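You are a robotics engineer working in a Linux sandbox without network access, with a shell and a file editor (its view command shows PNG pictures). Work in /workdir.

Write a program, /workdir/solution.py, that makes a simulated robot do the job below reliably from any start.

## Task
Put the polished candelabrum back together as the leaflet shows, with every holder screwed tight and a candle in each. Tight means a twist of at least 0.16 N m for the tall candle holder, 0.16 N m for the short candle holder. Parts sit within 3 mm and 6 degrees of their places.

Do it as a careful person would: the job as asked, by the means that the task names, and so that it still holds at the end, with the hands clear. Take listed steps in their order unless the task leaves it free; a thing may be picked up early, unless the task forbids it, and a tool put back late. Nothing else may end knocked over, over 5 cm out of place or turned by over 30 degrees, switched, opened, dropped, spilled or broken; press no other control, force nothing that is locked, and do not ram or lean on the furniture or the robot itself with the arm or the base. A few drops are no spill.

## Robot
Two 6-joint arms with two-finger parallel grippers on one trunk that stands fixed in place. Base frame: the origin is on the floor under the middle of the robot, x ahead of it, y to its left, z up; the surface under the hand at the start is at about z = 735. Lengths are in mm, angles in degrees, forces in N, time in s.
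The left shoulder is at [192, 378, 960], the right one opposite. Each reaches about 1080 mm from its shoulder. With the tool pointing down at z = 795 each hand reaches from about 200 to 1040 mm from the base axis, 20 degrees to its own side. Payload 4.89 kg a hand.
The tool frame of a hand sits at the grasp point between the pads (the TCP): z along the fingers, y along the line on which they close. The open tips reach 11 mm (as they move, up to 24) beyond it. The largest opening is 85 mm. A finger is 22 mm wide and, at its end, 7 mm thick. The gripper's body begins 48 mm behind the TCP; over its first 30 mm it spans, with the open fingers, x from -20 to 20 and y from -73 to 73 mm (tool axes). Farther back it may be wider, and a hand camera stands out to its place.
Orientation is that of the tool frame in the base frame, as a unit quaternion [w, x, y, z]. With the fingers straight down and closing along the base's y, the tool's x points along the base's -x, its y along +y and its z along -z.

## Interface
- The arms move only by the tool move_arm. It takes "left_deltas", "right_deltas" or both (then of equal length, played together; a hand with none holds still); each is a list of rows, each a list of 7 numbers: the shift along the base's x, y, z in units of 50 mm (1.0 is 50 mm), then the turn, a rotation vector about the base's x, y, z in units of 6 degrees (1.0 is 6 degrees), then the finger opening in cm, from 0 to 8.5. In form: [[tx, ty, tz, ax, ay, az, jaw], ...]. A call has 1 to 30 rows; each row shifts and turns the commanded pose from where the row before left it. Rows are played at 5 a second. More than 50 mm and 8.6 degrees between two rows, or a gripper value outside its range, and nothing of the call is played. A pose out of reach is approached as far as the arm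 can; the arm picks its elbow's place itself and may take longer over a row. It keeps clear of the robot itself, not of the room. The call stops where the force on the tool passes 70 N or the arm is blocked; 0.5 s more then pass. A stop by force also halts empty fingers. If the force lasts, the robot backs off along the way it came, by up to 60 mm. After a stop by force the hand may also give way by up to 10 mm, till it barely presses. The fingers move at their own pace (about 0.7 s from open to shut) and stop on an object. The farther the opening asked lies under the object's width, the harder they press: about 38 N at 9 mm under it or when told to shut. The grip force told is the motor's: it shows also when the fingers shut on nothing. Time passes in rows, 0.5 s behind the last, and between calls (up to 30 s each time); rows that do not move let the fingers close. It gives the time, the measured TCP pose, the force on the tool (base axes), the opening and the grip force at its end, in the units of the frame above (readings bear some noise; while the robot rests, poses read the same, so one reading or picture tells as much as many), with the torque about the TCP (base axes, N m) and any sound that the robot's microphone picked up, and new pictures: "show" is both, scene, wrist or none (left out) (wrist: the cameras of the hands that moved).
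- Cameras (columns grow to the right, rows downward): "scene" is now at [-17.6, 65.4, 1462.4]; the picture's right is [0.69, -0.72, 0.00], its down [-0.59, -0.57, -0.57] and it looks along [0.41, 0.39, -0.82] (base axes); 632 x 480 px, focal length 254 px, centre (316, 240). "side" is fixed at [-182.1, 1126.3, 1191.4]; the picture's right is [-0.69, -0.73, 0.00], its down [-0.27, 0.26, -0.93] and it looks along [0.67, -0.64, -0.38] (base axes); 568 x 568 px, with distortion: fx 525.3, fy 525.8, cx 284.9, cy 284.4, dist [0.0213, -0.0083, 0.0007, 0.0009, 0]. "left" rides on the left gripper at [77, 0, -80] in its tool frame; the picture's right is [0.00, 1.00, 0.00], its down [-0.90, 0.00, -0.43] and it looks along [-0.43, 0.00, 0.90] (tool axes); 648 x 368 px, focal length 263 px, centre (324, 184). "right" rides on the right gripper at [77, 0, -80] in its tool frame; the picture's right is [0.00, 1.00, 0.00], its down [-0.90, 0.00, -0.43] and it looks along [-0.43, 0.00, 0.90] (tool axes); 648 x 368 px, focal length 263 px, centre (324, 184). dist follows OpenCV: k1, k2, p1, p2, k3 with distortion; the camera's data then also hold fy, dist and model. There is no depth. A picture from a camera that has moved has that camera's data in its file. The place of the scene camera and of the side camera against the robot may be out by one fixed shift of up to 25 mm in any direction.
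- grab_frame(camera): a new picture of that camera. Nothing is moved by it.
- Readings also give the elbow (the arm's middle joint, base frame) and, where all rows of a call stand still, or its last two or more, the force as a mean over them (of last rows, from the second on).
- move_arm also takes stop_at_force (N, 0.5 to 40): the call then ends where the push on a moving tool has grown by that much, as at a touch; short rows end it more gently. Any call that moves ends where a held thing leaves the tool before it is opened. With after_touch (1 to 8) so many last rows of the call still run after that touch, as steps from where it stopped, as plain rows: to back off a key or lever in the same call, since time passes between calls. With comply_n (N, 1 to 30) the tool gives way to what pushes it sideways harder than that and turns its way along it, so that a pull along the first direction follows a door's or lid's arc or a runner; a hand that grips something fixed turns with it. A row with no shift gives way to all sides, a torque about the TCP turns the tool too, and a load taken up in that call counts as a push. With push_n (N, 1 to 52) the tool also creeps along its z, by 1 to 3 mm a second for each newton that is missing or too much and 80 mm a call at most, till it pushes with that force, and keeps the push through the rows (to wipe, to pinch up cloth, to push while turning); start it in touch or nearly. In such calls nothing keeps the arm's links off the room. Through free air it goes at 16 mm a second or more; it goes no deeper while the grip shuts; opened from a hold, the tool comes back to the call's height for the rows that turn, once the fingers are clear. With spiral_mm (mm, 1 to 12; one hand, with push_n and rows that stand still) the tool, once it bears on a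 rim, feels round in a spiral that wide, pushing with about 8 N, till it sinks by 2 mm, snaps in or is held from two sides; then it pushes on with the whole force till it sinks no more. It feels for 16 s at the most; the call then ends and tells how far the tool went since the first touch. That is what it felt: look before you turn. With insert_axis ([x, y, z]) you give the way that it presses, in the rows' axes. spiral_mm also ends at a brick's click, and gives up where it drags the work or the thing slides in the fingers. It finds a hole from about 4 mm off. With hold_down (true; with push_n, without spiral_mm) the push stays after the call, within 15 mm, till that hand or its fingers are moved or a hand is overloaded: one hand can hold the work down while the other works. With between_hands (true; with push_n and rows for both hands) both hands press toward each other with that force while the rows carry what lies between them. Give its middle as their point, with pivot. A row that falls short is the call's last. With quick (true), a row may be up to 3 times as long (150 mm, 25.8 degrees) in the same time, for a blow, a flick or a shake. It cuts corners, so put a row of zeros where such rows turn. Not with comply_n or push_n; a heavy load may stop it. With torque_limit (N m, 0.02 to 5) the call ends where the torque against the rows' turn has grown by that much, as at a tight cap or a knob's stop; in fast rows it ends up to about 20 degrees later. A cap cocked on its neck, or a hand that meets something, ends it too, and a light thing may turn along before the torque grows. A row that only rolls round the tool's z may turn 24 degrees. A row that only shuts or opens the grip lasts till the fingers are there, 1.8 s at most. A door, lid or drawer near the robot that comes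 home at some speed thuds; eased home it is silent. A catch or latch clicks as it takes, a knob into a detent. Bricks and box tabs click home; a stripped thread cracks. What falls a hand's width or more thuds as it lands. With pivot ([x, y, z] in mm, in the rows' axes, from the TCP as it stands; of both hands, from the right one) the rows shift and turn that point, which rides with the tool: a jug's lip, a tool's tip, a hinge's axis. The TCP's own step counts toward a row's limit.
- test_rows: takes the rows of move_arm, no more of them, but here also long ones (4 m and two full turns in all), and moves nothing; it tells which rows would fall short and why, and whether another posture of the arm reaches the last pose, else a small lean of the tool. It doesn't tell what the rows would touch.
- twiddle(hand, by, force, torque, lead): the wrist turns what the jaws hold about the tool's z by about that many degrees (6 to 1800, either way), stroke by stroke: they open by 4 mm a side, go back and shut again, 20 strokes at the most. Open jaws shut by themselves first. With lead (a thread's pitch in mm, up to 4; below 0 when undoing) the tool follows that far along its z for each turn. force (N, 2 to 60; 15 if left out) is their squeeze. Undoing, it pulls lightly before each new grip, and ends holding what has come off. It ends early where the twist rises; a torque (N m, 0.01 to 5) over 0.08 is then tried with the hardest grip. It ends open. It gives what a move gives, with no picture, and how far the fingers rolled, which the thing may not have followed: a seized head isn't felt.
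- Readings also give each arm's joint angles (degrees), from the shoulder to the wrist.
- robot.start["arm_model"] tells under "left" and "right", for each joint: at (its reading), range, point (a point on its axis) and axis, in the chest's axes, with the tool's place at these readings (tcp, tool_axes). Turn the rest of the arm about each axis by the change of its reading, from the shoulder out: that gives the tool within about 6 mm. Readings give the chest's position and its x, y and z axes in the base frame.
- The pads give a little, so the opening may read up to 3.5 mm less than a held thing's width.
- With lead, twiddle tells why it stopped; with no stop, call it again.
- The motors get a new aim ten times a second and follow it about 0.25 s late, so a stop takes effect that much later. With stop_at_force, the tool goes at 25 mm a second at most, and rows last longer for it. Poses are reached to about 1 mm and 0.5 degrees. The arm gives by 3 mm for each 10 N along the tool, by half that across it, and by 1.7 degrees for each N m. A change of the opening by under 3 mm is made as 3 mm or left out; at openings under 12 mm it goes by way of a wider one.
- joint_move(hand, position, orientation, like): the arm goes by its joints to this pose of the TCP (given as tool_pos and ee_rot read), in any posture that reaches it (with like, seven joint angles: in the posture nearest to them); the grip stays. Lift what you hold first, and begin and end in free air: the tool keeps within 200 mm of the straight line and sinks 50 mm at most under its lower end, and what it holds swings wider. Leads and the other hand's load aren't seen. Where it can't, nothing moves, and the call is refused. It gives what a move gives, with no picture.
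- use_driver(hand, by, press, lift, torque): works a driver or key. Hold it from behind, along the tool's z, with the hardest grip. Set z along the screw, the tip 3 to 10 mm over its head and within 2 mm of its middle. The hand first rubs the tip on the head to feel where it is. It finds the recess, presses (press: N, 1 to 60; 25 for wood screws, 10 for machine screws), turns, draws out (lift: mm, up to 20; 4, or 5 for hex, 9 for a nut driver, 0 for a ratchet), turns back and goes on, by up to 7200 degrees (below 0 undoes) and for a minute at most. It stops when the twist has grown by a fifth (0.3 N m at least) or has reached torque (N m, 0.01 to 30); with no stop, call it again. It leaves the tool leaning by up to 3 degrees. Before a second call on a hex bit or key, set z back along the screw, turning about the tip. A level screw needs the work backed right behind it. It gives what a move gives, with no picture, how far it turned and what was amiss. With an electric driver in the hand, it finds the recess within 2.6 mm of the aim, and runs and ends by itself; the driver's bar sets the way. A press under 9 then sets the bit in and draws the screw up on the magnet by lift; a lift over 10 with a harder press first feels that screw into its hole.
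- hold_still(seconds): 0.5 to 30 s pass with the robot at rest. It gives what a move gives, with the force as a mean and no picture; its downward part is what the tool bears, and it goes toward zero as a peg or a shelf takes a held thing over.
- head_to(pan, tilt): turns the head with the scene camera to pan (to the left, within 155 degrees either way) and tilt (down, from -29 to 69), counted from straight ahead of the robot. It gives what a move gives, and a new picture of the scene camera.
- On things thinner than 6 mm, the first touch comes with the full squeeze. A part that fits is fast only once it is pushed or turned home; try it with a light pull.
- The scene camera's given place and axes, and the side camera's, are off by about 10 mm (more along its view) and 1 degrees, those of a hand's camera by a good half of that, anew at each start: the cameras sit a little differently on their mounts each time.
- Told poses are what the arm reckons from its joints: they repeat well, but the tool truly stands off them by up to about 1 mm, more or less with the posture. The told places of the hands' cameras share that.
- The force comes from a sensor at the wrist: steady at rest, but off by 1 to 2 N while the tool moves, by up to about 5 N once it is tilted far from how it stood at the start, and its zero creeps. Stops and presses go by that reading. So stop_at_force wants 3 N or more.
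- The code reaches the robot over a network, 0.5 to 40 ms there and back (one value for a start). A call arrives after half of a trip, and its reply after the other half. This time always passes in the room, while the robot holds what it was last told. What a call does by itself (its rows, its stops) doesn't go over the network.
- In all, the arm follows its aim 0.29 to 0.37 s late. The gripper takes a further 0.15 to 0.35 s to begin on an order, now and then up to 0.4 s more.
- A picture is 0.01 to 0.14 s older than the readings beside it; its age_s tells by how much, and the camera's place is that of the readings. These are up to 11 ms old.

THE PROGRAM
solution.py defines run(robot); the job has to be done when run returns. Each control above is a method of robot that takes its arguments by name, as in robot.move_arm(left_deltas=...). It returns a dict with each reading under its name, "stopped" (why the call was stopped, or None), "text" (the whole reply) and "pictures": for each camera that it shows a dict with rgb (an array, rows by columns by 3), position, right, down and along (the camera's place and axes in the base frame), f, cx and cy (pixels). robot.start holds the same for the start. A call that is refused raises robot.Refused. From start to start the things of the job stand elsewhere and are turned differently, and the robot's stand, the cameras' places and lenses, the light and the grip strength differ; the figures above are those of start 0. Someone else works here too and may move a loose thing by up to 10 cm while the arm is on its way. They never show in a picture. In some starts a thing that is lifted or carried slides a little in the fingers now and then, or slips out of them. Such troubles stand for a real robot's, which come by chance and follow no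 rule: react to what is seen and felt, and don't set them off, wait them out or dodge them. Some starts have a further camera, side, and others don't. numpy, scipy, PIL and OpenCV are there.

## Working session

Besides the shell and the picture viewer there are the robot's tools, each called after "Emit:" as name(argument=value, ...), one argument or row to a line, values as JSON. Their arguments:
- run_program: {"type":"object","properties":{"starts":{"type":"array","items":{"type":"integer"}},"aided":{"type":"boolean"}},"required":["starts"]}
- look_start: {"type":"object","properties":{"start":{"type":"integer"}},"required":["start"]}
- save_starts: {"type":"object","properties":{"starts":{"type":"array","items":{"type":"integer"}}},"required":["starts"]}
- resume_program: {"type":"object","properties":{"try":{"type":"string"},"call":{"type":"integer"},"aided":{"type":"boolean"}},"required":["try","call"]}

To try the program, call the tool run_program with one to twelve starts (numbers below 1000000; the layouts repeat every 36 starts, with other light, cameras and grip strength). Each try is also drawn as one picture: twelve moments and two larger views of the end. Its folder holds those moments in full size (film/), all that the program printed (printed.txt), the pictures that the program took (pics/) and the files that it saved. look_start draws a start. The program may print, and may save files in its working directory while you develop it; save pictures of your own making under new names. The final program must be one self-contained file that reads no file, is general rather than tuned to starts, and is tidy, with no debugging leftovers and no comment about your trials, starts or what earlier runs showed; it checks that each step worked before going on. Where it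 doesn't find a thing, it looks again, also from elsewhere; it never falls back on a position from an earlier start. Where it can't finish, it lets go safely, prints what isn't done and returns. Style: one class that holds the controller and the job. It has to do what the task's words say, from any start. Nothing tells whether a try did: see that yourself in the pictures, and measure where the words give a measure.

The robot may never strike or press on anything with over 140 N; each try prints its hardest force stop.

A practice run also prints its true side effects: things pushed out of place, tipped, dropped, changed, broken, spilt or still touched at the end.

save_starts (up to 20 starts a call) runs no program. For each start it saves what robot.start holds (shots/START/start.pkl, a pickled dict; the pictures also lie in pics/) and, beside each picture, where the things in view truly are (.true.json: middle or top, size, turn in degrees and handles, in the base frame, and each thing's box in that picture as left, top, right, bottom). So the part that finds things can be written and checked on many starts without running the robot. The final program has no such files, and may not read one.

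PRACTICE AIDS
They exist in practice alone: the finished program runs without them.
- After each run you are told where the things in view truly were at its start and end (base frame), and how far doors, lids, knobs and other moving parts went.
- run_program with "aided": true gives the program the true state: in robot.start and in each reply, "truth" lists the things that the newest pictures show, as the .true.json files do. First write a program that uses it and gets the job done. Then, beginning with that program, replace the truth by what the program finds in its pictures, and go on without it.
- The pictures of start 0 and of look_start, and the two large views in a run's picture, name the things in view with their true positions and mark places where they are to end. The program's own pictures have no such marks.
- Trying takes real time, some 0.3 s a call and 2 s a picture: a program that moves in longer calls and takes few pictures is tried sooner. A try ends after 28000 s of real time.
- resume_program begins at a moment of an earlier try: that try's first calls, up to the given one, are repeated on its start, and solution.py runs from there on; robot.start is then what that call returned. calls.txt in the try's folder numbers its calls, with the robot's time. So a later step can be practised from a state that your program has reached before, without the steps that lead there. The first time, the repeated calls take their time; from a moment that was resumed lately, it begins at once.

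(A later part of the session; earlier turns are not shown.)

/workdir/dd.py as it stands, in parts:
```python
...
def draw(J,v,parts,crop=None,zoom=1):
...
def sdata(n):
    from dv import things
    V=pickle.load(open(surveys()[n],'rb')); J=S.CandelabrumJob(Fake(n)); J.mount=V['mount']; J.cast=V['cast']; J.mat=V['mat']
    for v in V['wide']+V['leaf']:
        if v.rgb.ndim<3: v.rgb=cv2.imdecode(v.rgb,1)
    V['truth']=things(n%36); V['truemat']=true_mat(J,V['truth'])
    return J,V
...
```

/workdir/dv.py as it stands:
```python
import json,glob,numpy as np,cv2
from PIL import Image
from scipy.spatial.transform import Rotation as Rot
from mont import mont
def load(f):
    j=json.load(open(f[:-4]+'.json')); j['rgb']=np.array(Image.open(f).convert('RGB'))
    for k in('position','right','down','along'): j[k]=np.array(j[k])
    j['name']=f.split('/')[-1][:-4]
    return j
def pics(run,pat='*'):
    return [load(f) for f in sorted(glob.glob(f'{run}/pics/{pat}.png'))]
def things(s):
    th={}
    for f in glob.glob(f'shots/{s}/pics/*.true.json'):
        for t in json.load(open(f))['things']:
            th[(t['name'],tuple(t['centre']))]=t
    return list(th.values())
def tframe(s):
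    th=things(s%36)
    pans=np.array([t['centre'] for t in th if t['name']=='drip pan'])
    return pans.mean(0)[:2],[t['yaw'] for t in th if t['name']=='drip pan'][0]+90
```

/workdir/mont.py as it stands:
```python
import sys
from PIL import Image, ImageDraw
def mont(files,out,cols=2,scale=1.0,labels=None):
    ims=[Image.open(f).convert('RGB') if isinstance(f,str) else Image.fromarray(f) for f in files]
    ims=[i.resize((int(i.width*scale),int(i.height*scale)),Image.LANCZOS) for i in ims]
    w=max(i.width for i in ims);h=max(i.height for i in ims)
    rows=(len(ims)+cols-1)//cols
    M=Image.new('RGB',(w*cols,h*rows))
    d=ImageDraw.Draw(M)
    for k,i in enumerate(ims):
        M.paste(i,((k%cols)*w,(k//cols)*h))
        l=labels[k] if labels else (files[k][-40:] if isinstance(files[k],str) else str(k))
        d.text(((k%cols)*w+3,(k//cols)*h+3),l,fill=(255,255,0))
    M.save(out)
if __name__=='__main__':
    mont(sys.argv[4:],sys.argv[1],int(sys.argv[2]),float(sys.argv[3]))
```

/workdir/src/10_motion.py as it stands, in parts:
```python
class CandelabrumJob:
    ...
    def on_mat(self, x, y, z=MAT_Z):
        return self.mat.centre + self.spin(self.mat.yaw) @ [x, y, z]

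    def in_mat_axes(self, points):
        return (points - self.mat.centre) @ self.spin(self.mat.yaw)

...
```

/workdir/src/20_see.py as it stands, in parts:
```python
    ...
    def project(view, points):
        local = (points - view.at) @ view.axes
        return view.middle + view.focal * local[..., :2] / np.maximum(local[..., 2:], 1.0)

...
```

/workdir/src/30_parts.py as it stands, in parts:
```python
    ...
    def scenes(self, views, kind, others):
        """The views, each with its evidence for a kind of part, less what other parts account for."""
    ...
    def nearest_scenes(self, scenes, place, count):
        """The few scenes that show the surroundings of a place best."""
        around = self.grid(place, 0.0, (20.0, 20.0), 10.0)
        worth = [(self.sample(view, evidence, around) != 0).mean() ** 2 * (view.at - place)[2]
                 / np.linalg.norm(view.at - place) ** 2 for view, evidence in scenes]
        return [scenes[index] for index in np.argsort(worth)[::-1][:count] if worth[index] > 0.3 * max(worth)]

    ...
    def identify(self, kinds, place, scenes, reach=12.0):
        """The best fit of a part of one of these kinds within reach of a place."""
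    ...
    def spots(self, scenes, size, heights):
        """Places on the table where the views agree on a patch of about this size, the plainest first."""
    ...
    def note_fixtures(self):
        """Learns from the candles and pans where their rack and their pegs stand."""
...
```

```bash
cd /workdir && cat pp.py; ls runs/028_start31/pics | head -40; sed -n 7,12p runs/028_start31/log.txt; sed -n 162,176p runs/028_start31/log.txt | cut -c1-200
```

```text
# pp.py run cols scale idx... : pictures by order
import sys,glob
from dv import *
def rundir(n): return sorted(glob.glob(f'runs/*_start{n}'))[-1] if '/' not in str(n) else n
def files(run): return sorted([f for f in glob.glob(f'{run}/pics/*.png') if not f.split('/')[-1].startswith('000')],key=lambda f:int(f.split('/')[-1].split('_')[0]))
if __name__=='__main__':
    F=files(rundir(sys.argv[1])); I=[int(i) for i in sys.argv[4:]]
    mont([load(F[i])['rgb'][::-1,::-1] if 'scene' not in F[i] else load(F[i])['rgb'] for i in I],'v/a.png',int(sys.argv[2]),float(sys.argv[3]),[f'p{i}' for i in I])
000_left.json
000_left.png
000_right.json
000_right.png
000_scene.json
000_scene.png
000_side.json
000_side.png
001_scene.json
001_scene.png
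005_scene.json
005_scene.png
007_left.json
007_left.png
010_left.json
010_left.png
012_left.json
012_left.png
014_left.json
014_left.png
017_left.json
017_left.png
021_right.json
021_right.png
023_right.json
023_right.png
026_right.json
026_right.png
028_right.json
028_right.png
030_right.json
030_right.png
033_right.json
033_right.png
037_left.json
037_left.png
040_left.json
040_left.png
042_left.json
042_left.png
[79 #44 p20] stock missing ['short holder'] base [-25  -4 814] t0 7399 | candle [  99 -342  793] t0 1010 | candle [  99 -102  793] t0 864 | candle [  99 -222  793] t0 861 | candle [  99 -282  793] t0 656 | candle [  99 -161  793] t0 550 | pan [-117 -187  758] t0 2026 | pan [ -31 -272  758] t0 2009 | pan [-117 -272  758] t0 1983 | pan [ -31 -186  758] t0 1944 | branch [129 264 767] t0 2187 | short  [-116  263  762] t0 1019 | collar [  38 -282  753] t0 654 | column [  39 -134  772] t0 603 | short  [-75 317 758] t87 596 | short  [-144  196  758] t86 538 | tall h [ 146 -298  757] t82 363
[79 #44 p20] search 1 ['short holder']
[136 #60 p27] stock missing ['short holder'] base [-25  -4 814] t0 7399 | candle [  99 -342  793] t0 1010 | candle [  99 -102  793] t0 864 | candle [  99 -222  793] t0 861 | candle [  99 -282  793] t0 656 | candle [  99 -161  793] t0 550 | pan [-117 -187  758] t0 2026 | pan [ -31 -272  758] t0 2009 | pan [-117 -272  758] t0 1983 | pan [ -31 -186  758] t0 1944 | branch [129 264 767] t0 2187 | short  [-116  263  762] t0 1019 | collar [  38 -282  753] t0 654 | column [  39 -134  772] t0 603 | short  [-75 317 758] t87 596 | short  [-144  196  758] t86 538 | tall h [ 146 -298  757] t82 363
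[136 #60 p27] search 2 ['short holder']
[176 #76 p34]   near candle [  99. -282.  793.] 0.18
[176 #76 p34] stock missing [] base [-25  -4 814] t0 7399 | candle [  99 -342  793] t0 1010 | candle [  99 -102  793] t0 864 | candle [  99 -222  793] t0 861 | candle [  99 -282  793] t0 656 | candle [  99 -161  793] t0 550 | pan [-117 -187  758] t0 2026 | pan [ -31 -272  758] t0 2009 | pan [-117 -272  758] t0 1983 | pan [ -31 -186  758] t0 1944 | branch [129 264 767] t0 2187 | short  [-116  263  762] t0 1019 | collar [  38 -282  753] t0 654 | column [  39 -134  772] t0 603 | short  [-75 317 758] t87 596 | short  [-144  196  758] t86 538 | tall h [ 146 -298  757] t82 363 | short  [ 146 -150  758] t83 216
[1413 #439 p127] ===== short holder 3
[1421 #443 p129] inspect collar [ 147. -153.  753.] t 0 y 0 d [ 1.2 -2.6 -4.7] g 179 202 m 0.32 no truth
[1421 #443 p129] search 3 ['short holder']
[1460 #459 p136]   near collar [ 147. -153.  753.] 0.14
[1460 #459 p136] stock missing ['short holder'] base [-24   0 814] t0 7399 | candle [  99 -342  793] t0 1010 | candle [  99 -102  793] t0 864 | candle [  99 -222  793] t0 861 | candle [  99 -282  793]
[1460 #459 p136] search 4 ['short holder']
[1500 #475 p143]   near candle [  99. -342.  793.] 0.06
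[1500 #475 p143]   near collar [ 147. -153.  753.] 0.1
[1500 #475 p143] stock missing ['short holder'] base [-24   0 814] t0 7399 | candle [  99 -342  793] t0 1010 | candle [  99 -102  793] t0 864 | candle [  99 -222  793] t0 861 | candle [  99 -282  793]
[1500 #475 p143] search 5 ['short holder']
[1540 #491 p150]   near collar [ 147. -153.  753.] 0.19
[1540 #491 p150] stock missing ['short holder'] base [-24   0 814] t0 7399 | candle [  99 -342  793] t0 1010 | candle [  99 -102  793] t0 864 | candle [  99 -222  793] t0 861 | candle [  99 -282  793]
[1540 #491 p150] TROUBLE no short holder is to be found
    persist>fit>choose>look_for
[1540 #491 p150] ===== short holder 3
```

```bash
cd /workdir && grep -n "TROUBLE\|=====" runs/028_start16/log.txt | cut -c1-200; sed -n 95,175p runs/028_start16/log.txt | cut -c1-200
```

```text
8:[91 #45 p20] ===== column None
18:[152 #67 p27] ===== collar None
30:[226 #100 p38] ===== branch None
47:[340 #150 p52] ===== tall holder None
58:[414 #183 p60] TROUBLE the tall holder was not caught
60:[414 #183 p60] ===== tall holder None
77:[625 #231 p76] ===== pan 0
87:[679 #254 p83] ===== pan 1
97:[728 #277 p90] ===== pan 2
107:[768 #299 p97] ===== pan 3
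117:[812 #321 p104] ===== short holder 0
131:[978 #351 p111] ===== short holder 1
145:[1155 #381 p118] ===== short holder 2
156:[1230 #414 p124] TROUBLE the short holder slipped out or got caught
158:[1230 #414 p124] ===== short holder 2
187:[1522 #497 p144] ===== short holder 3
207:[1757 #604 p192] TROUBLE no short holder is to be found
209:[1757 #604 p192] ===== short holder 3
228:[1980 #704 p236] TROUBLE no short holder is to be found
230:[1980 #704 p236] ===== short holder 3
252:[2243 #820 p287] TROUBLE no short holder is to be found
254:[2243 #820 p287] ===== short holder 3
277:[2505 #936 p338] TROUBLE no short holder is to be found
279:[2505 #936 p338] ===== short holder 3
305:[2813 #1072 p398] TROUBLE no short holder is to be found
307:[2813 #1072 p398] ===== short holder 3
326:[3038 #1172 p442] TROUBLE no short holder is to be found
[728 #276 p89] placed pan [-116.   -1.  876.] t 0 y 45 d [0. 0. 0.] g 0 0 m 0.0 err [ -0.   -0.4 -36. ] t1
[728 #277 p90]   sits pan 0.7
[728 #277 p90] ===== pan 2
[735 #281 p92] inspect pan [ -30. -270.  758.] t 0 y 45 d [0.3 0.7 0. ] g 1757 2075 m 0.84 err [-0.6  0.1  0. ] t0
[747 #285 p94] locate right [-0.4  1.1  0. ] 0.0 0.52
[751 #288 p95]   still pan 0.79 0.79
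[751 #288 p95] exact pan [ -30. -270.  758.] t 0 y 45 d [-0.1  0.   0. ] g 0 0 m 0.0 err [-0.7  0.1  0. ] t0
[756 #291 p95] pick pan right [0. 0.] bite 12.0 open 67.7 cost 0 w 48.0 30.7 [ 0.5 -0.2  0.4]
[762 #295 p96] hover right [0. 0.] foot [ 0.5  0.  18.5] snap [ 0.5  0.5 -0. ] 0.34 err [-0.4 -0.4  2.7] t0
[765 #296 p96]   touch True left [2.7 0.8 0.7] [1.4, 0.9, 1.2] 48.0
[768 #298 p96] placed pan [-24. -93. 876.] t 0 y 45 d [0. 0. 0.] g 0 0 m 0.0 err [ -1.1  -0.9 -34. ] t0
[768 #299 p97]   sits pan 0.73
[768 #299 p97] ===== pan 3
[775 #303 p99] inspect pan [-115. -271.  758.] t 0 y 45 d [0.  0.7 0. ] g 1818 2134 m 0.88 err [0.2 0.1 0. ] t0
[788 #307 p101] locate right [-1.1 -0.   0. ] 0.0 0.6
[793 #310 p102]   still pan 0.82 0.82
[793 #310 p102] exact pan [-115. -271.  758.] t 0 y 45 d [ 0.1 -0.2  0. ] g 0 0 m 0.0 err [ 0.3 -0.1  0. ] t0
[799 #313 p102] pick pan right [0. 0.] bite 12.0 open 67.7 cost 1 w 48.0 37.2 [-0.   0.1 -0.2]
[807 #317 p103] hover right [0. 0.] foot [-0.  -0.  17.9] snap [-1.2 -0.2 -0. ] 0.43 err [-0.6 -0.5  0. ] t1
[809 #318 p103]   touch True left [-0.6  0.4  0.3] [0.9, 1.1, 1.4] 48.0
[812 #320 p103] placed pan [ 68.  -1. 876.] t 0 y 45 d [0. 0. 0.] g 0 0 m 0.0 err [ -0.7  -0.6 -37. ] t1
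[812 #321 p104]   sits pan 0.76
[812 #321 p104] ===== short holder 0
[828 #326 p106] inspect short holder [-114.  339.  762.] t 0 y 45 d [0.6 0.  0. ] g 818 1035 m 0.83 err [-0.  -0.5  0. ] t0
[838 #330 p108] locate left [-0.  -0.6  0. ] 0.0 0.64
[842 #333 p109]   still short holder 0.89 0.89
[842 #333 p109] exact short holder [-114.  339.  762.] t 0 y 45 d [-0.2 -0.2  0. ] g 0 0 m 0.0 err [-0.2 -0.7  0. ] t0
[847 #336 p109] pick short holder left [330.   0.] bite 8.5 open 48.5 cost 8 w 29.6 31.4 [0.  0.5 0.6]
[856 #341 p110] hover left [330.   0.] foot [-0.2 -0.  42.8] snap [-1.3 -0.1  0. ] 0.21 err [ 0.5 -0.6 -4.1] t0
[858 #342 p110]   touch True left [ 3.2  0.1 -0.5] [0.0, 0.0, 0.5] 29.2
[862 #344 p110]   pull -0.3 0.1
[925 #345 p110]   twiddle None 940.0 dz -2.8 44.4
[973 #346 p110]   twiddle the twist at the wrist rose to the torque asked for 459.0 dz -0.5 44.4
[975 #348 p110]   twist -0.03 0.24 [ 0.1  0.   0.  -1.7  0. ]
[978 #350 p110] placed short holder [-25.  92. 893.] t 0 y 45 d [0. 0. 0.] g 0 0 m 0.0 err [  1.   -0.6 -38. ] t0
[978 #351 p111]   sits short holder 0.48
[978 #351 p111] ===== short holder 1
[992 #356 p113] inspect short holder [   1. -358.  762.] t 0 y 45 d [0.5 0.7 0. ] g 805 1002 m 0.84 no truth
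[1010 #361 p115] locate left [ 1.  -0.4  0. ] 0.0 0.56
[1016 #364 p116]   still short holder 0.82 0.82
[1016 #364 p116] exact short holder [   2. -359.  762.] t 0 y 45 d [ 0.1 -1.1  0. ] g 0 0 m 0.0 no truth
[1021 #367 p116] pick short holder left [0. 0.] bite 8.5 open 48.5 cost 9 w 30.4 33.4 [ 0.7 -0.1  0. ]
[1029 #371 p117] hover left [0. 0.] foot [ 0.7  0.  42.2] snap [ 0.9 -0.  -0. ] 0.28 no truth
[1031 #372 p117]   touch True left [3.8 0.2 0. ] [0.2, 0.0, 0.9] 30.4
[1035 #374 p117]   pull 3.3 0.1
[1101 #375 p117]   twiddle None 980.0 dz -1.6 44.8
[1150 #376 p117]   twiddle the twist at the wrist rose to the torque asked for 387.0 dz -0.7 45.2
[1152 #378 p117]   twist -0.03 0.21 [ 0.1  0.   0.  -1.1 -0. ]
[1155 #380 p117] placed short holder [-116.   -1.  893.] t 0 y 45 d [0. 0. 0.] g 0 0 m 0.0 no truth
[1155 #381 p118]   sits short holder 0.41
[1155 #381 p118] ===== short holder 2
[1163 #385 p120] inspect short holder [-148.  285.  758.] t 89 y 54 d [-0.4  0.7  0.3] g 721 700 m 0.83 err [-1.2  0.7  0.5] t87
[1170 #388 p121]   still short holder 0.81 0.81
[1170 #388 p121] exact short holder [-148.  285.  758.] t 89 y 54 d [0. 0. 0.] g 721 700 m 0.83 err [-1.2  0.7  0.5] t87
[1175 #391 p121] pick short holder left [9. 0.] bite 12.0 open 48.5 cost 2 w 29.6 30.1 [ 0.1 -0.3 -0.1]
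[1193 #398 p121] set down short holder 87 [   1. -359.  758.] [270.   0.] dz -2.3
[1214 #406 p123] inspect short holder [   2. -360.  758.] t 87 y -45 d [ 0.  -1.6  0. ] g 553 549 m 0.63 err [-0.7 -1.   0.9] t87
[1222 #409 p124]   still short holder 0.37 0.37
[1222 #409 p124] exact short holder [   2. -360.  758.] t 87 y -45 d [0. 0. 0.] g 553 549 m 0.63 err [-0.7 -1.   0.9] t87
[1228 #412 p124] pick short holder right [270. -60.] bite 8.5 open 48.5 cost 101 w 29.6 31.9 [ 0.2 -0.2  0.5]
STOPPED #414 stopped in row 1 (right hand): the held thing left the tool; the commanded pose is now the measured one
[1230 #414 p124] TROUBLE the short holder slipped out or got caught
    persist>fit>choose>shift>pick
[1230 #414 p124] ===== short holder 2
[1233 #416 p124] search 2 ['short holder']
[1258 #431 p131]   near candle [ 101. -281.  793.] 0.2
[1258 #431 p131]   near candle [ 101. -221.  793.] 0.27
[1258 #431 p131] stock missing [] base [-23  -1 814] t0 8787 | candle [ 101 -341  793] t0 941 | candle [ 101 -281  793] t0 906 | candle [ 101 -161  793] t0 865 | candle [ 101 -101  793] t0 812 | candl
[1267 #435 p133] inspect short holder [-138.  164.  758.] t 87 y -26 d [0.  0.3 0. ] g 698 693 m 0.82 err [-0.3 -1.  -0.1] t87
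[1275 #438 p134]   still short holder 0.71 0.71
[1275 #438 p134] exact short holder [-138.  164.  758.] t 87 y -26 d [0. 0. 0.] g 698 693 m 0.82 err [-0.3 -1.  -0.1] t87
[1280 #441 p134] pick short holder left [289.   0.] bite 12.0 open 48.5 cost 1 w 29.6 34.0 [ 0.1 -0.3 -0.7]
[1292 #447 p134] set down short holder 87 [ 91. 151. 758.] [300.   0.] dz -3.1
[1306 #453 p136] inspect short holder [ 90. 151. 758.] t 87 y -16 d [-1.   0.7  0. ] g 592 588 m 0.69 err [-0.5 -0.7  0.9] t87
[1324 #457 p137]   still short holder 0.29 0.3
[1324 #457 p137] exact short holder [ 90. 151. 758.] t 87 y -16 d [0. 0. 0.] g 592 588 m 0.69 err [-0.5 -0.7  0.9] t87
[1329 #460 p137] pick short holder right [479.  30.] bite 8.5 open 48.5 cost 42 w 29.6 32.0 [-0.2  0.3  0.1]
[1345 #466 p137] set down short holder 0 [121. 136. 762.] [270. -57.] dz -1.8
[1360 #472 p139] inspect short holder [120. 136. 762.] t 0 y 45 d [-0.3  1.2  0. ] g 749 990 m 0.8 err [0.9 0.1 0. ] t0
[1374 #476 p141] locate right [0.5 2.4 0. ] 0.0 0.64
[1379 #479 p142]   still short holder 0.85 0.85
```

```bash
cd /workdir && python3 pp.py 31 2 1.5 15 16 30 31 127 128 && cp v/a.png v/b.png; sed -n 156,235p runs/028_start16/log.txt | sed 's/base \[.*candle \[[^|]*|//' | cut -c1-420
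```

```text
[1230 #414 p124] TROUBLE the short holder slipped out or got caught
    persist>fit>choose>shift>pick
[1230 #414 p124] ===== short holder 2
[1233 #416 p124] search 2 ['short holder']
[1258 #431 p131]   near candle [ 101. -281.  793.] 0.2
[1258 #431 p131]   near candle [ 101. -221.  793.] 0.27
[1258 #431 p131] stock missing []  short  [-138  164  758] t87 489 | short  [  11 -375  758] t87 381
[1267 #435 p133] inspect short holder [-138.  164.  758.] t 87 y -26 d [0.  0.3 0. ] g 698 693 m 0.82 err [-0.3 -1.  -0.1] t87
[1275 #438 p134]   still short holder 0.71 0.71
[1275 #438 p134] exact short holder [-138.  164.  758.] t 87 y -26 d [0. 0. 0.] g 698 693 m 0.82 err [-0.3 -1.  -0.1] t87
[1280 #441 p134] pick short holder left [289.   0.] bite 12.0 open 48.5 cost 1 w 29.6 34.0 [ 0.1 -0.3 -0.7]
[1292 #447 p134] set down short holder 87 [ 91. 151. 758.] [300.   0.] dz -3.1
[1306 #453 p136] inspect short holder [ 90. 151. 758.] t 87 y -16 d [-1.   0.7  0. ] g 592 588 m 0.69 err [-0.5 -0.7  0.9] t87
[1324 #457 p137]   still short holder 0.29 0.3
[1324 #457 p137] exact short holder [ 90. 151. 758.] t 87 y -16 d [0. 0. 0.] g 592 588 m 0.69 err [-0.5 -0.7  0.9] t87
[1329 #460 p137] pick short holder right [479.  30.] bite 8.5 open 48.5 cost 42 w 29.6 32.0 [-0.2  0.3  0.1]
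[1345 #466 p137] set down short holder 0 [121. 136. 762.] [270. -57.] dz -1.8
[1360 #472 p139] inspect short holder [120. 136. 762.] t 0 y 45 d [-0.3  1.2  0. ] g 749 990 m 0.8 err [0.9 0.1 0. ] t0
[1374 #476 p141] locate right [0.5 2.4 0. ] 0.0 0.64
[1379 #479 p142]   still short holder 0.85 0.85
[1379 #479 p142] exact short holder [120. 136. 762.] t 0 y 45 d [-0.4 -0.4  0. ] g 0 0 m 0.0 err [ 0.5 -0.3  0. ] t0
[1384 #482 p142] pick short holder right [315.   0.] bite 8.5 open 48.5 cost 9 w 30.4 36.1 [ 0.3 -0.6 -0.5]
[1391 #486 p143] hover right [330.   0.] foot [ 0.6  0.  41.7] snap [ 1.1 -0.4  0. ] 0.25 err [ 0.1 -1.  -0.1] t1
[1393 #487 p143]   touch True left [ 5.8  0.2 -0.3] [1.2, 1.1, -3.3] 30.4
[1399 #488 p143]   spiral [ 3.3 -0.4 -0.4] : it sank and bears again, or is held from two
[1402 #490 p143]   pull 3.1 0.0
[1467 #491 p143]   twiddle None 910.0 dz -1.5 45.2
[1517 #492 p143]   twiddle the twist at the wrist rose to the torque asked for 439.0 dz -0.9 45.2
[1519 #494 p143]   twist 0.01 0.26 [ 0.3  0.1 -0.1 -1.6 -0.1]
[1522 #496 p143] placed short holder [-25. -92. 893.] t 0 y 45 d [0. 0. 0.] g 0 0 m 0.0 err [  0.3  -1.5 -34. ] t1
[1522 #497 p144]   sits short holder 0.5
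[1522 #497 p144] ===== short holder 3
[1530 #501 p146] inspect tall holder [   7. -371.  757.] t 85 y -50 d [ 0.2  5.4 -1. ] g 426 426 m 0.41 no truth
[1530 #501 p146] search 3 ['short holder']
[1558 #516 p153] stock missing []  tall h [   7 -371  757] t85 426 | short  [-170  508  750] t87 610
[1568 #520 p155] inspect None short holder [-170.  508.  750.]
[1568 #520 p155] search 4 ['short holder']
[1601 #536 p162]   near tall holder [   7. -371.  757.] 0.0
[1601 #536 p162] stock missing []  tall h [   7 -371  757] t85 426 | short  [-193 -337  750] t87 216
[1612 #540 p164] inspect collar [-224. -337.  752.] t 90 y 21 d [-21.6  21.9   2.3] g 170 102 m 0.36 no truth
[1612 #540 p164] search 5 ['short holder']
[1647 #556 p171] stock missing ['short holder']  tall h [   7 -371  757] t85 426
[1647 #556 p171] search 6 ['short holder']
[1684 #572 p178]   near tall holder [   7. -371.  757.] 0.28
[1684 #572 p178] stock missing ['short holder']  tall h [   7 -371  757] t85 426
[1684 #572 p178] search 7 ['short holder']
[1720 #588 p185]   near tall holder [   7. -371.  757.] 0.24
[1720 #588 p185] stock missing ['short holder']  tall h [   7 -371  757] t85 426
[1720 #588 p185] search 8 ['short holder']
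[1757 #604 p192]   near tall holder [   7. -371.  757.] 0.27
[1757 #604 p192] stock missing ['short holder']  tall h [   7 -371  757] t85 426
[1757 #604 p192] TROUBLE no short holder is to be found
    persist>fit>choose>look_for
[1757 #604 p192] ===== short holder 3
[1757 #604 p192] search 9 ['short holder']
[1791 #620 p199]   near candle [ 101. -281.  793.] 0.2
[1791 #620 p199]   near candle [ 101. -221.  793.] 0.28
[1791 #620 p199]   near tall holder [   7. -371.  757.] 0.22
[1791 #620 p199] stock missing ['short holder']  tall h [   7 -371  757] t85 426
[1791 #620 p199] search 10 ['short holder']
[1829 #636 p206] stock missing []  tall h [   7 -371  757] t85 426 | short  [-193  461  750] t87 606
[1838 #640 p208] inspect None short holder [-193.  461.  750.]
[1838 #640 p208] search 11 ['short holder']
[1871 #656 p215]   near tall holder [   7. -371.  757.] 0.0
[1871 #656 p215] stock missing ['short holder']  tall h [   7 -371  757] t85 426
[1871 #656 p215] search 12 ['short holder']
[1907 #672 p222] stock missing ['short holder']  tall h [   7 -371  757] t85 426
[1907 #672 p222] search 13 ['short holder']
[1942 #688 p229] stock missing ['short holder']  tall h [   7 -371  757] t85 426
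[1942 #688 p229] search 14 ['short holder']
[1980 #704 p236]   near tall holder [   7. -371.  757.] 0.25
[1980 #704 p236] stock missing ['short holder']  tall h [   7 -371  757] t85 426
[1980 #704 p236] TROUBLE no short holder is to be found
    persist>fit>choose>look_for
[1980 #704 p236] ===== short holder 3
[1980 #704 p236] search 15 ['short holder']
[2016 #720 p243]   near tall holder [   7. -371.  757.] 0.27
[2016 #720 p243] stock missing ['short holder']  tall h [   7 -371  757] t85 426
[2016 #720 p243] search 16 ['short holder']
[2052 #736 p250]   near candle [ 101. -281.  793.] 0.2
```

View /workdir/v/b.png

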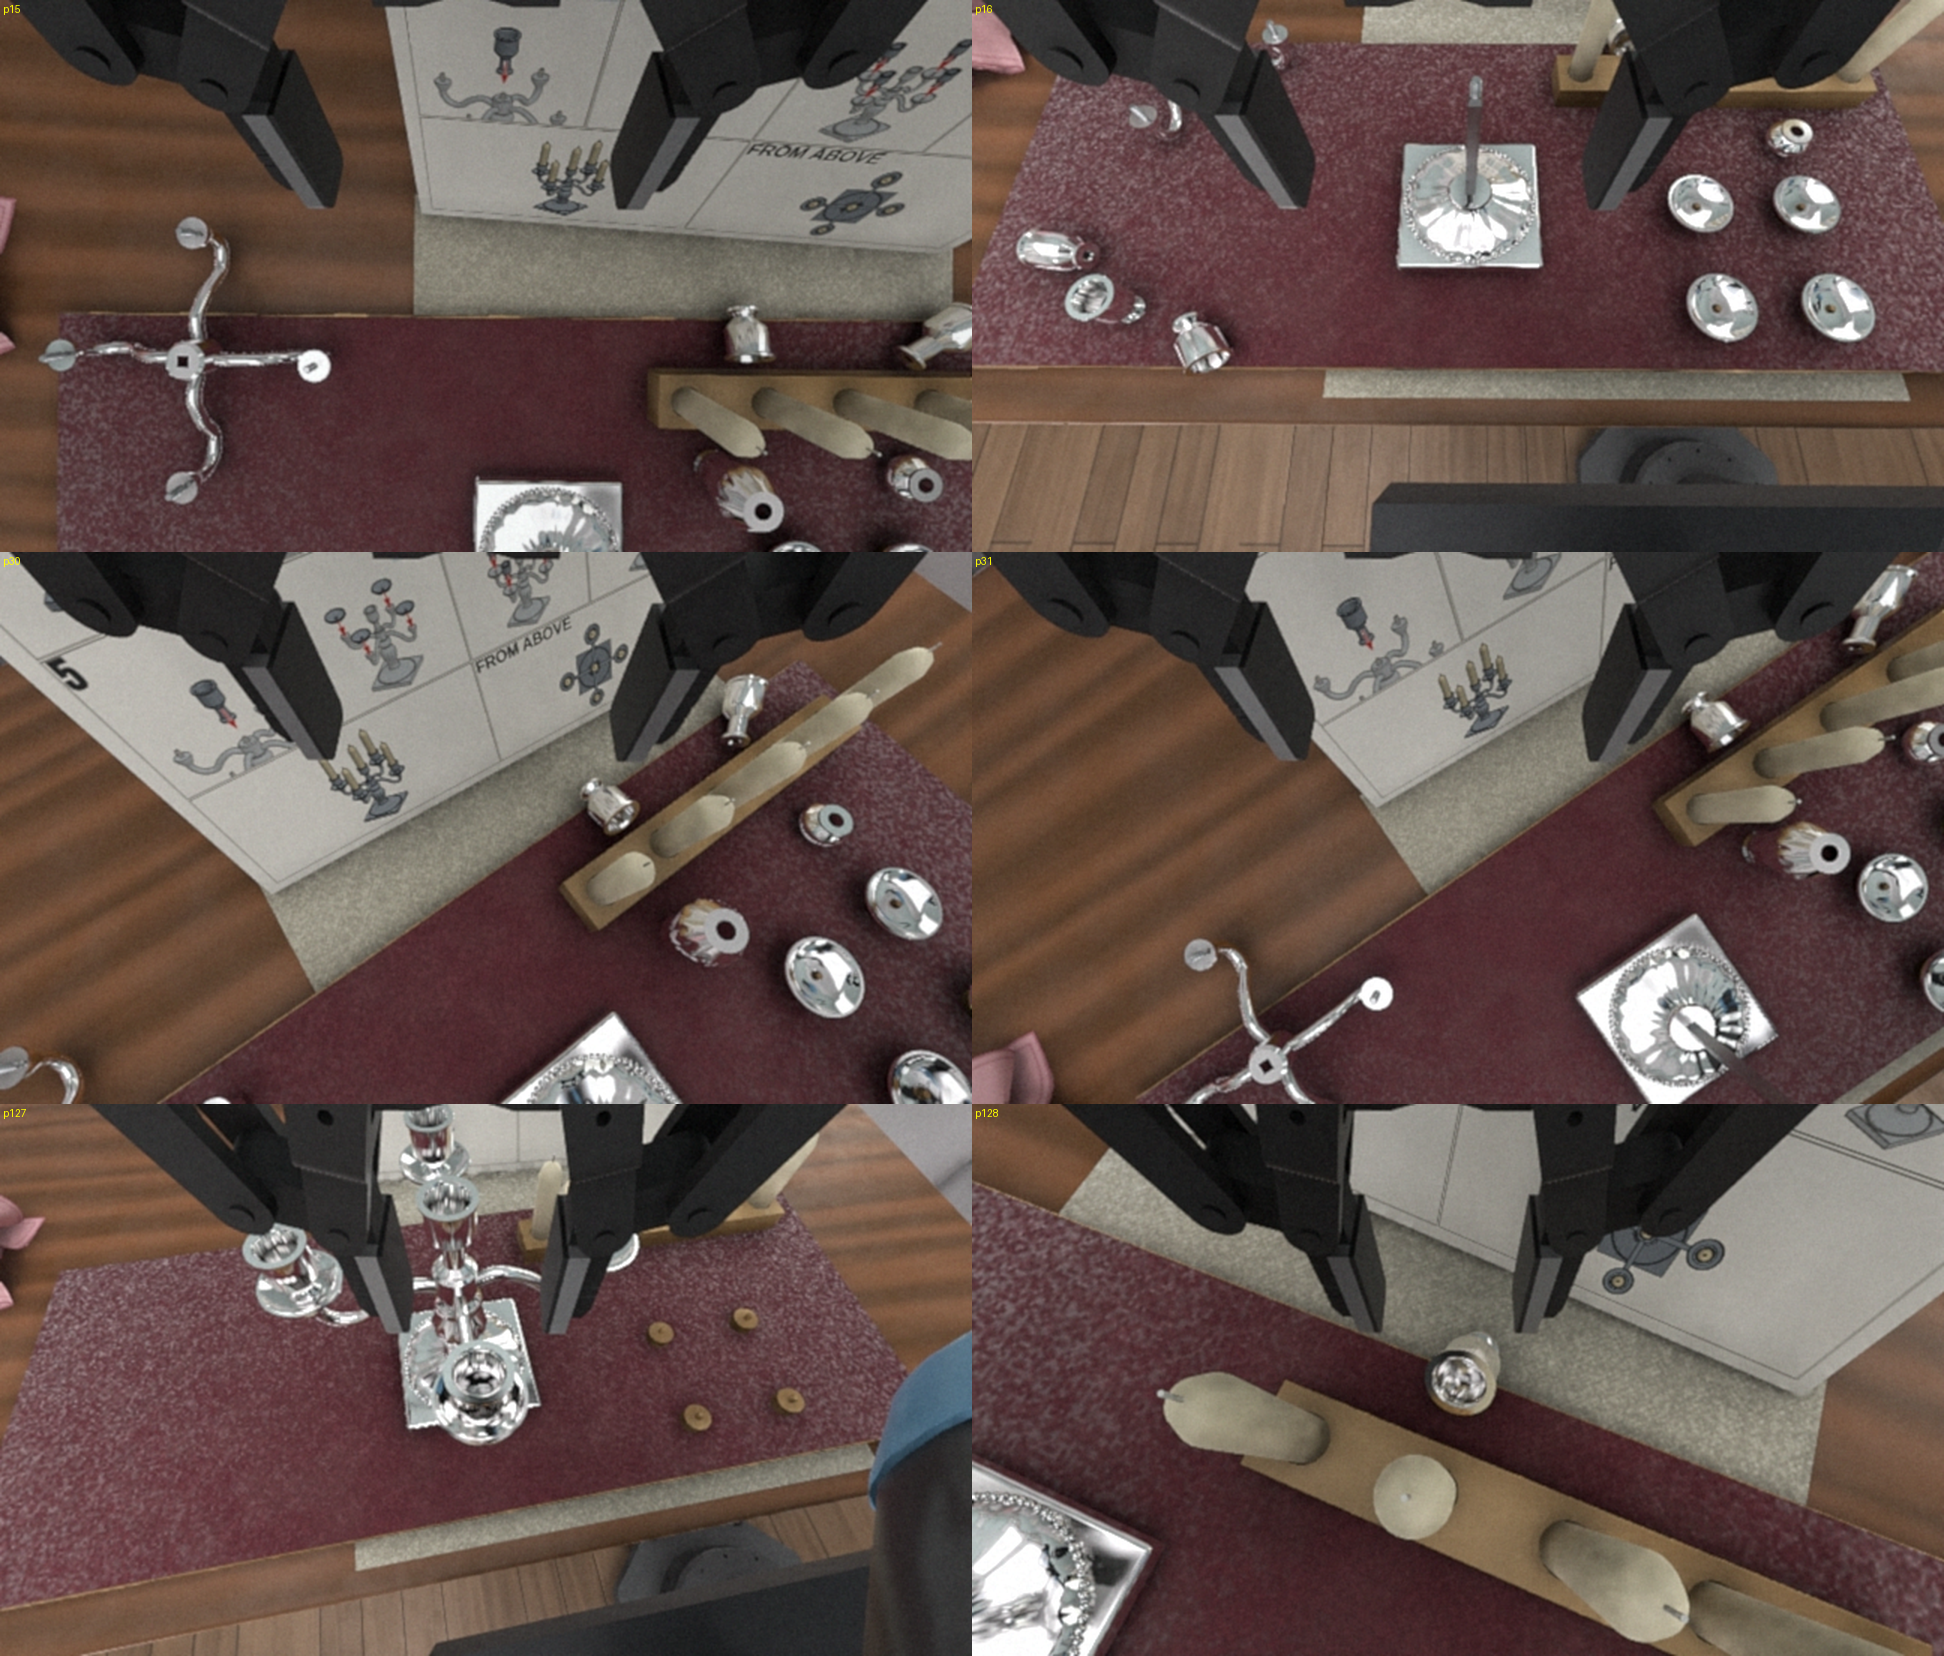

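```bash
cd /workdir && cat dd.py; cat t33.py; ls runs/028_start31/*.pkl runs/028_start16/*.pkl; cat dev/hooks.py
```

```text
import pickle,glob,time,numpy as np,cv2,importlib.util,sys,os
from types import SimpleNamespace
from mont import mont
np.set_printoptions(precision=2,suppress=True,linewidth=200)
def module(path='solution.py'):
    sp=importlib.util.spec_from_file_location('sol',path); m=importlib.util.module_from_spec(sp); sp.loader.exec_module(m); return m
S=module()
class Fake:
    Refused=KeyboardInterrupt
    def __init__(s,n): s.start=pickle.load(open(f'shots/{n%36}/start.pkl','rb'))
    def grab_frame(s,camera): return s.start
def runs(): return {int(f.split('start')[1].split('/')[0]):f for f in sorted(glob.glob('runs/*/data.pkl'))}
def data(n):
    V=pickle.load(open(runs()[n],'rb')); J=S.CandelabrumJob(Fake(n)); J.mount=V['mount']
    def un(v):
        if isinstance(v,SimpleNamespace) and hasattr(v,'rgb'):
            if v.rgb.ndim<3: v.rgb=cv2.imdecode(v.rgb,1)
            v.maps={}
            if v.camera in J.mount: J.aim(v,J.mount[v.camera])
        elif isinstance(v,(list,tuple)): [un(a) for a in v]
    un(list(V.values()))
    pans=[t for t in V['truth'] if t['name']=='drip pan']; a=pans[0]['yaw']+90
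    cs=[t['centre'] for t in V['truth'] if 'ivory' in t['name']]
    c=(np.mean([t['centre'] for t in pans],0)+J.spin(a)@[72.5,227.5,0]+np.mean(cs,0)+J.spin(a)@[-100,220,0])/2*[1,1,0]
    J.mat=V['truemat']=SimpleNamespace(centre=c,yaw=a)
    V['all']=V.get('calright',[])+V.get('calleft',[])+V['survey']+[v for t,v in V['close']]
    V['all']+=V.get('leaf',[])
    for h in S.HANDS: J.balance(V['cal'+h])
    J.balance([V['scene']])
    V['wide']=V['calright']+V['calleft']+V['survey']+V.get('leaf',[])
    return J,V
KN={'fluted column':'column','round collar':'collar','candelabrum branch':'branch','drip pan':'pan','ivory candle':'candle','tall candle holder':'tall holder','short candle holder':'short holder'}
def draw(J,v,parts,crop=None,zoom=1):
    im=v.rgb.copy()
    if zoom!=1: im=cv2.resize(im,None,fx=zoom,fy=zoom,interpolation=cv2.INTER_CUBIC)
    for p in parts:
        m=J.cover(p,v)
        if zoom!=1: m=(cv2.resize(m*255,None,fx=zoom,fy=zoom)>127).astype(np.uint8)
        cv2.drawContours(im,cv2.findContours(m,cv2.RETR_EXTERNAL,cv2.CHAIN_APPROX_NONE)[0],-1,(0,255,0),1)
    if crop is not None:
        u,w=(J.project(v,crop[0])*zoom).astype(int); r=crop[1]*zoom
        im=cv2.copyMakeBorder(im,r,r,r,r,0); u=np.clip(u,0,im.shape[1]-2*r); w=np.clip(w,0,im.shape[0]-2*r); im=im[w:w+2*r,u:u+2*r]
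    return np.ascontiguousarray(im[::-1,::-1] if v.camera!='scene' else im)

def surveys(): return {int(f.split('start')[1].split('/')[0]):f for f in sorted(glob.glob('runs/*/survey.pkl'))}
def true_mat(J,truth):
    pans=[t for t in truth if t['name']=='drip pan']; a=pans[0]['yaw']+90
    cs=[t['centre'] for t in truth if 'ivory' in t['name']]
    c=(np.mean([t['centre'] for t in pans],0)+J.spin(a)@[72.5,227.5,0]+np.mean(cs,0)+J.spin(a)@[-100,220,0])/2*[1,1,0]
    return SimpleNamespace(centre=c,yaw=a)
def sdata(n):
    from dv import things
    V=pickle.load(open(surveys()[n],'rb')); J=S.CandelabrumJob(Fake(n)); J.mount=V['mount']; J.cast=V['cast']; J.mat=V['mat']
    for v in V['wide']+V['leaf']:
        if v.rgb.ndim<3: v.rgb=cv2.imdecode(v.rgb,1)
    V['truth']=things(n%36); V['truemat']=true_mat(J,V['truth'])
    return J,V
def state(n,call=None):
    from pp import rundir
    fs=sorted(glob.glob(rundir(n)+'/state*.pkl'),key=lambda f:int(f.split('state')[-1][:-4])); f=fs[0] if call is None else rundir(n)+f'/state{call}.pkl'
    J=S.CandelabrumJob(Fake(0)); vars(J).update(pickle.load(open(f,'rb'))); J.note=lambda *a:print(*a)
    for p in J.parts:
        if p.place: p.place=next(q for q in S.PLACES if (q.kind,q.arm)==(p.place.kind,p.place.arm))
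    return J
S.CandelabrumJob.note=lambda s,*a:None
"""re-run take_stock on saved surveys and list errors against the truth"""
from dd import *
for n in map(int,sys.argv[1:]):
    J,V=sdata(n); J.leaflet=V.get('leaflet'); J.take_stock(V['wide']); out=[]
    for t in V['truth']:
        k=KN.get(t['name'])
        if not k: continue
        p=min(J.parts,key=lambda p:np.linalg.norm(p.middle-t['centre'])); d=np.linalg.norm(p.middle-t['centre'])
        if d>6 or p.kind!=k: out.append(f"{k}@{J.in_mat_axes(np.array(t['centre']))[:2].round()} t{t['tilt']} -> {p.kind} {d:.0f}")
    extra=[f"{p.kind}@{J.in_mat_axes(p.middle)[:2].round()} {p.merit:.0f}" for p in J.parts if p.kind!='base' and min(np.linalg.norm(p.middle-t['centre']) for t in V['truth'])>15]
    print(n,'missing',J.missing(),'wrong',out,'extra',extra,flush=True)
runs/028_start16/state1072.pkl
runs/028_start16/state1172.pkl
runs/028_start16/state183.pkl
runs/028_start16/state414.pkl
runs/028_start16/state604.pkl
runs/028_start16/state704.pkl
runs/028_start16/state820.pkl
runs/028_start16/state936.pkl
runs/028_start16/survey.pkl
runs/028_start31/state491.pkl
runs/028_start31/state555.pkl
runs/028_start31/state619.pkl
runs/028_start31/state683.pkl
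runs/028_start31/state747.pkl
runs/028_start31/state811.pkl
runs/028_start31/survey.pkl

    def note(self,*a):
        with open('log.txt','a') as f: print(f"[{self.reading['time_s']:.0f} #{self.robot.n} p{self.robot.p-1}]",*a,file=f)
        if a[0]=='TROUBLE' or a[0]=='DUMP':
            import pickle,traceback,copy
            st={k:v for k,v in vars(self).items() if k not in('robot','shapes','dev_views','troubles')}
            st['reading']={k:v for k,v in self.reading.items() if k!='pictures'}
            st['parts']=[SimpleNamespace(**{k:v for k,v in vars(p).items() if k!='views'}) for p in self.parts]
            pickle.dump(st,open(f'state{self.robot.n}.pkl','wb'))
            if a[0]=='TROUBLE': open('log.txt','a').write('    '+'>'.join(f.name for f in traceback.extract_tb(a[1].__traceback__))+'\n')
    def dev_truth(self,part):
        KN={'fluted column':'column','round collar':'collar','candelabrum branch':'branch','drip pan':'pan','ivory candle':'candle','tall candle holder':'tall holder','short candle holder':'short holder'}
        ts=[t for t in self.robot.truth if KN.get(t['name'])==part.kind]
        t=min(ts,key=lambda t:np.linalg.norm(part.middle-t['centre'])) if ts else None
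        if t is None or np.linalg.norm(part.middle-t['centre'])>40: return 'no truth'
        return f"err {(part.middle-t['centre']).round(1)} t{t['tilt']}"+(f" yaw {(part.yaw-t['yaw']+45)%90-45:.1f}" if part.kind=='branch' else '')
    def dev_part(self,what,fit,old):
        if fit is None: return self.note(what,'None',old.kind,self.in_mat_axes(old.middle).round())
        self.note(what,fit.kind,self.in_mat_axes(fit.middle).round(),'t',round(fit.tilt),'y',round(self.wrap(fit.yaw-self.mat.yaw)),'d',(fit.middle-old.middle).round(1),'g',round(fit.gain),round(fit.merit),'m',round(fit.match,2),self.dev_truth(fit))
    def dev_stock(self):
        self.note('stock missing',self.missing(),' | '.join(f"{p.kind[:6]} {self.in_mat_axes(p.middle).round().astype(int)} t{p.tilt:.0f} {p.merit:.0f}" for p in self.parts if not p.place))
        if hasattr(self,'dev_views'):
            import pickle,copy
            V={'wide':[copy.copy(v) for v in self.dev_views[0]],'leaf':[copy.copy(v) for v in self.dev_views[1] if v],'cast':self.cast,'mount':self.mount,'mat':self.mat,'leaflet':self.leaflet,'parts':self.parts}
            for v in V['wide']+V['leaf']: v.rgb=cv2.imencode('.png',v.rgb)[1]; v.maps={}
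            pickle.dump(V,open('survey.pkl','wb')); del self.dev_views
    def dev_hover(self,hand,seat,pose):
        v=self.picture(hand); h=self.held[hand]; R=self.measured_axes(hand)
        p=SimpleNamespace(kind=h.kind,foot=v.tcp+R@h.foot,axes=R@h.axes,yaw=seat.yaw); p.middle=p.foot+p.axes[:,2]*self.shapes[h.kind].height/2
        s=self.snap([v],self.rims(p),5,R) if KINDS[h.kind].rims else (np.zeros(3),0)
        self.note('hover',hand,pose[3:].round(),'foot',h.foot.round(1),'snap',(s[0]@R).round(1),round(s[1],2),self.dev_truth(p))
class Spy:
    def __init__(s,r): s.r=r; s.n=0; s.p=0; s.start=r.start; s.Refused=r.Refused; s.truth=r.start.get('truth',[])
    def __getattr__(s,name):
        def call(**k):
            s.n+=1; o=getattr(s.r,name)(**k)
            if name=='grab_frame': s.truth=o.get('truth',[]); s.p+=1
            if 'heard' in o.get('text',''): open('log.txt','a').write(f"HEARD #{s.n} {[l for l in o['text'].splitlines() if 'heard' in l]}\n")
            if o.get('stopped') and not k.get('stop_at_force') and not k.get('spiral_mm') and name!='twiddle': open('log.txt','a').write(f"STOPPED #{s.n} {o['stopped']}\n")
            return o
        return call
ONLY=False
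def run(robot):
    import time,traceback
    np.set_printoptions(precision=2,suppress=True,linewidth=200)
    job=CandelabrumJob(Spy(robot)); t=time.process_time()
    try: job.run() if not ONLY else (job.take_stock(job.survey()),job.dev_stock())
    except Exception: job.note(traceback.format_exc()); print('EXC')
    log=open('log.txt').read()
    print('fitted',sum(bool(p.place) for p in job.parts),'troubles',log.count('TROUBLE'),'searches',log.count('] search'),'spirals',log.count('spiral'),'heard',log.count('HEARD'),'cpu',round(time.process_time()-t))
```

```bash
cd /workdir && cat > t34.py <<'E'
from dd import *
J,V=sdata(31); J.leaflet=V['leaflet']; J.parts=[p for p in V['parts']]; J.note_fixtures()
P=J.on_mat(146,-150,757)
sc=J.scenes(V['wide'],'short holder',J.parts)
ns=J.nearest_scenes(sc,P,5)
print([i for s in ns for i,t in enumerate(sc) if t is s])
fit=J.identify(['short holder'],P,ns); print(fit and (J.in_mat_axes(fit.middle),fit.tilt,fit.yaw-J.mat.yaw,fit.gain,fit.merit,fit.match))
ims=[]
def crop(im,v,r=40,z=4):
    u,w=J.project(v,P).astype(int); im=cv2.copyMakeBorder(im,r,r,r,r,0)[w:w+2*r,u:u+2*r]; return cv2.resize(im,None,fx=z,fy=z,interpolation=cv2.INTER_NEAREST)[::-1,::-1].copy()
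for v,e in ns: ims.append(draw(J,v,[fit],(P,40),4))
for v,e in ns: ims.append(crop(np.dstack([(127+127*e).astype(np.uint8)]*3),v))
mont(ims,'v/a.png',len(ns),1)
print(J.in_mat_axes(J.spots(sc,14,[750,762,774,786,798])[:16]).round())
E
OMP_NUM_THREADS=1 python3 t34.py
```

```text
[12, 11, 13, 9, 8]
(array([ 147.65, -149.32,  757.67]), 75.898425, np.float64(177.95131875), np.float64(138.919868880215), np.float64(136.27486273784478), np.float64(0.2075442742641558))
[[-198.  -81.  755.]
 [-198. -375.  755.]
 [ 165. -150.  755.]
 [ 141. -153.  755.]
 [-198. -438.  755.]
 [-198. -285.  755.]
 [ 321. -405.  755.]
 [ 324.  372.  755.]
 [ -66.   30.  755.]
 [ 276. -336.  755.]
 [-198.   39.  755.]
 [ 285.  120.  755.]
 [  87. -318.  755.]
 [  84. -249.  755.]
 [  84. -192.  755.]
 [-144.  480.  755.]]
```

View /workdir/v/a.png

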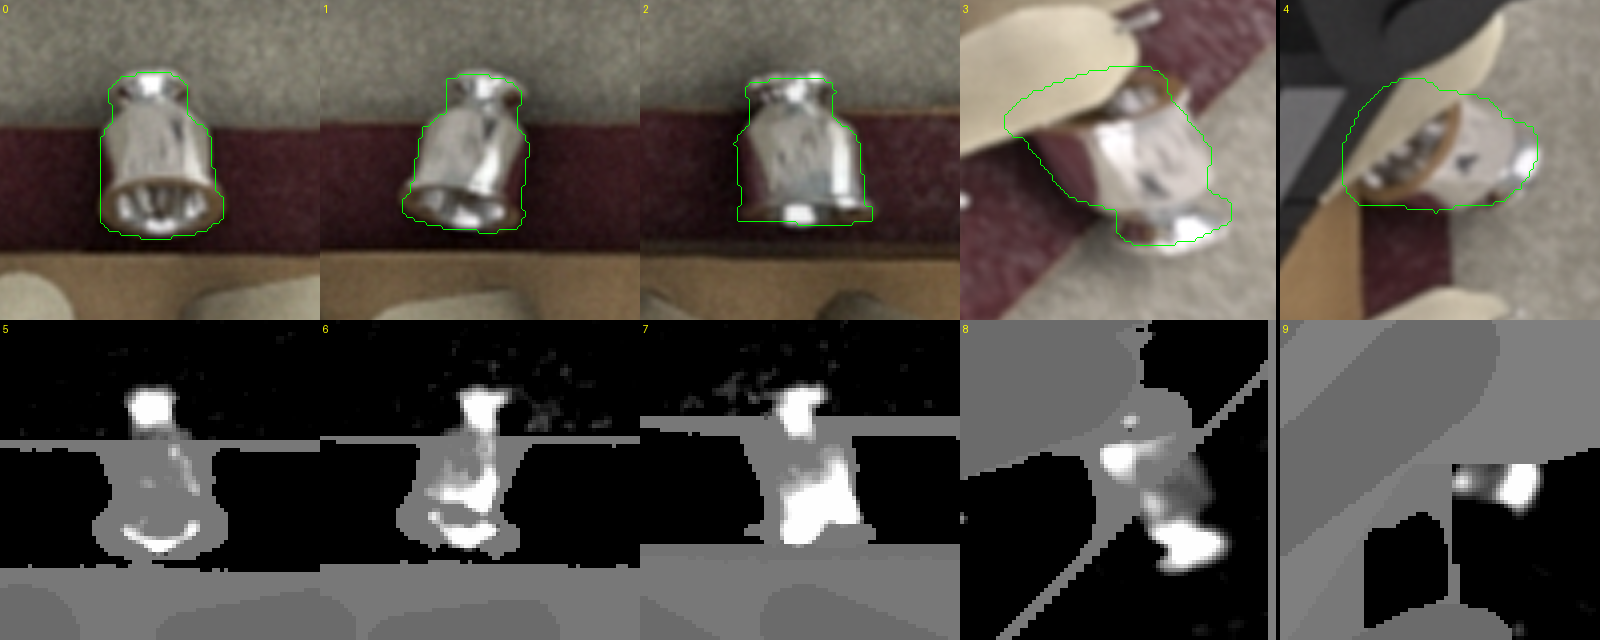

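```bash
cd /workdir && python3 pp.py 16 3 1.0 145 146 147 152 153 154 155 156 157 162 163 164 && cp v/a.png v/b.png
```

```text
(no output)
```

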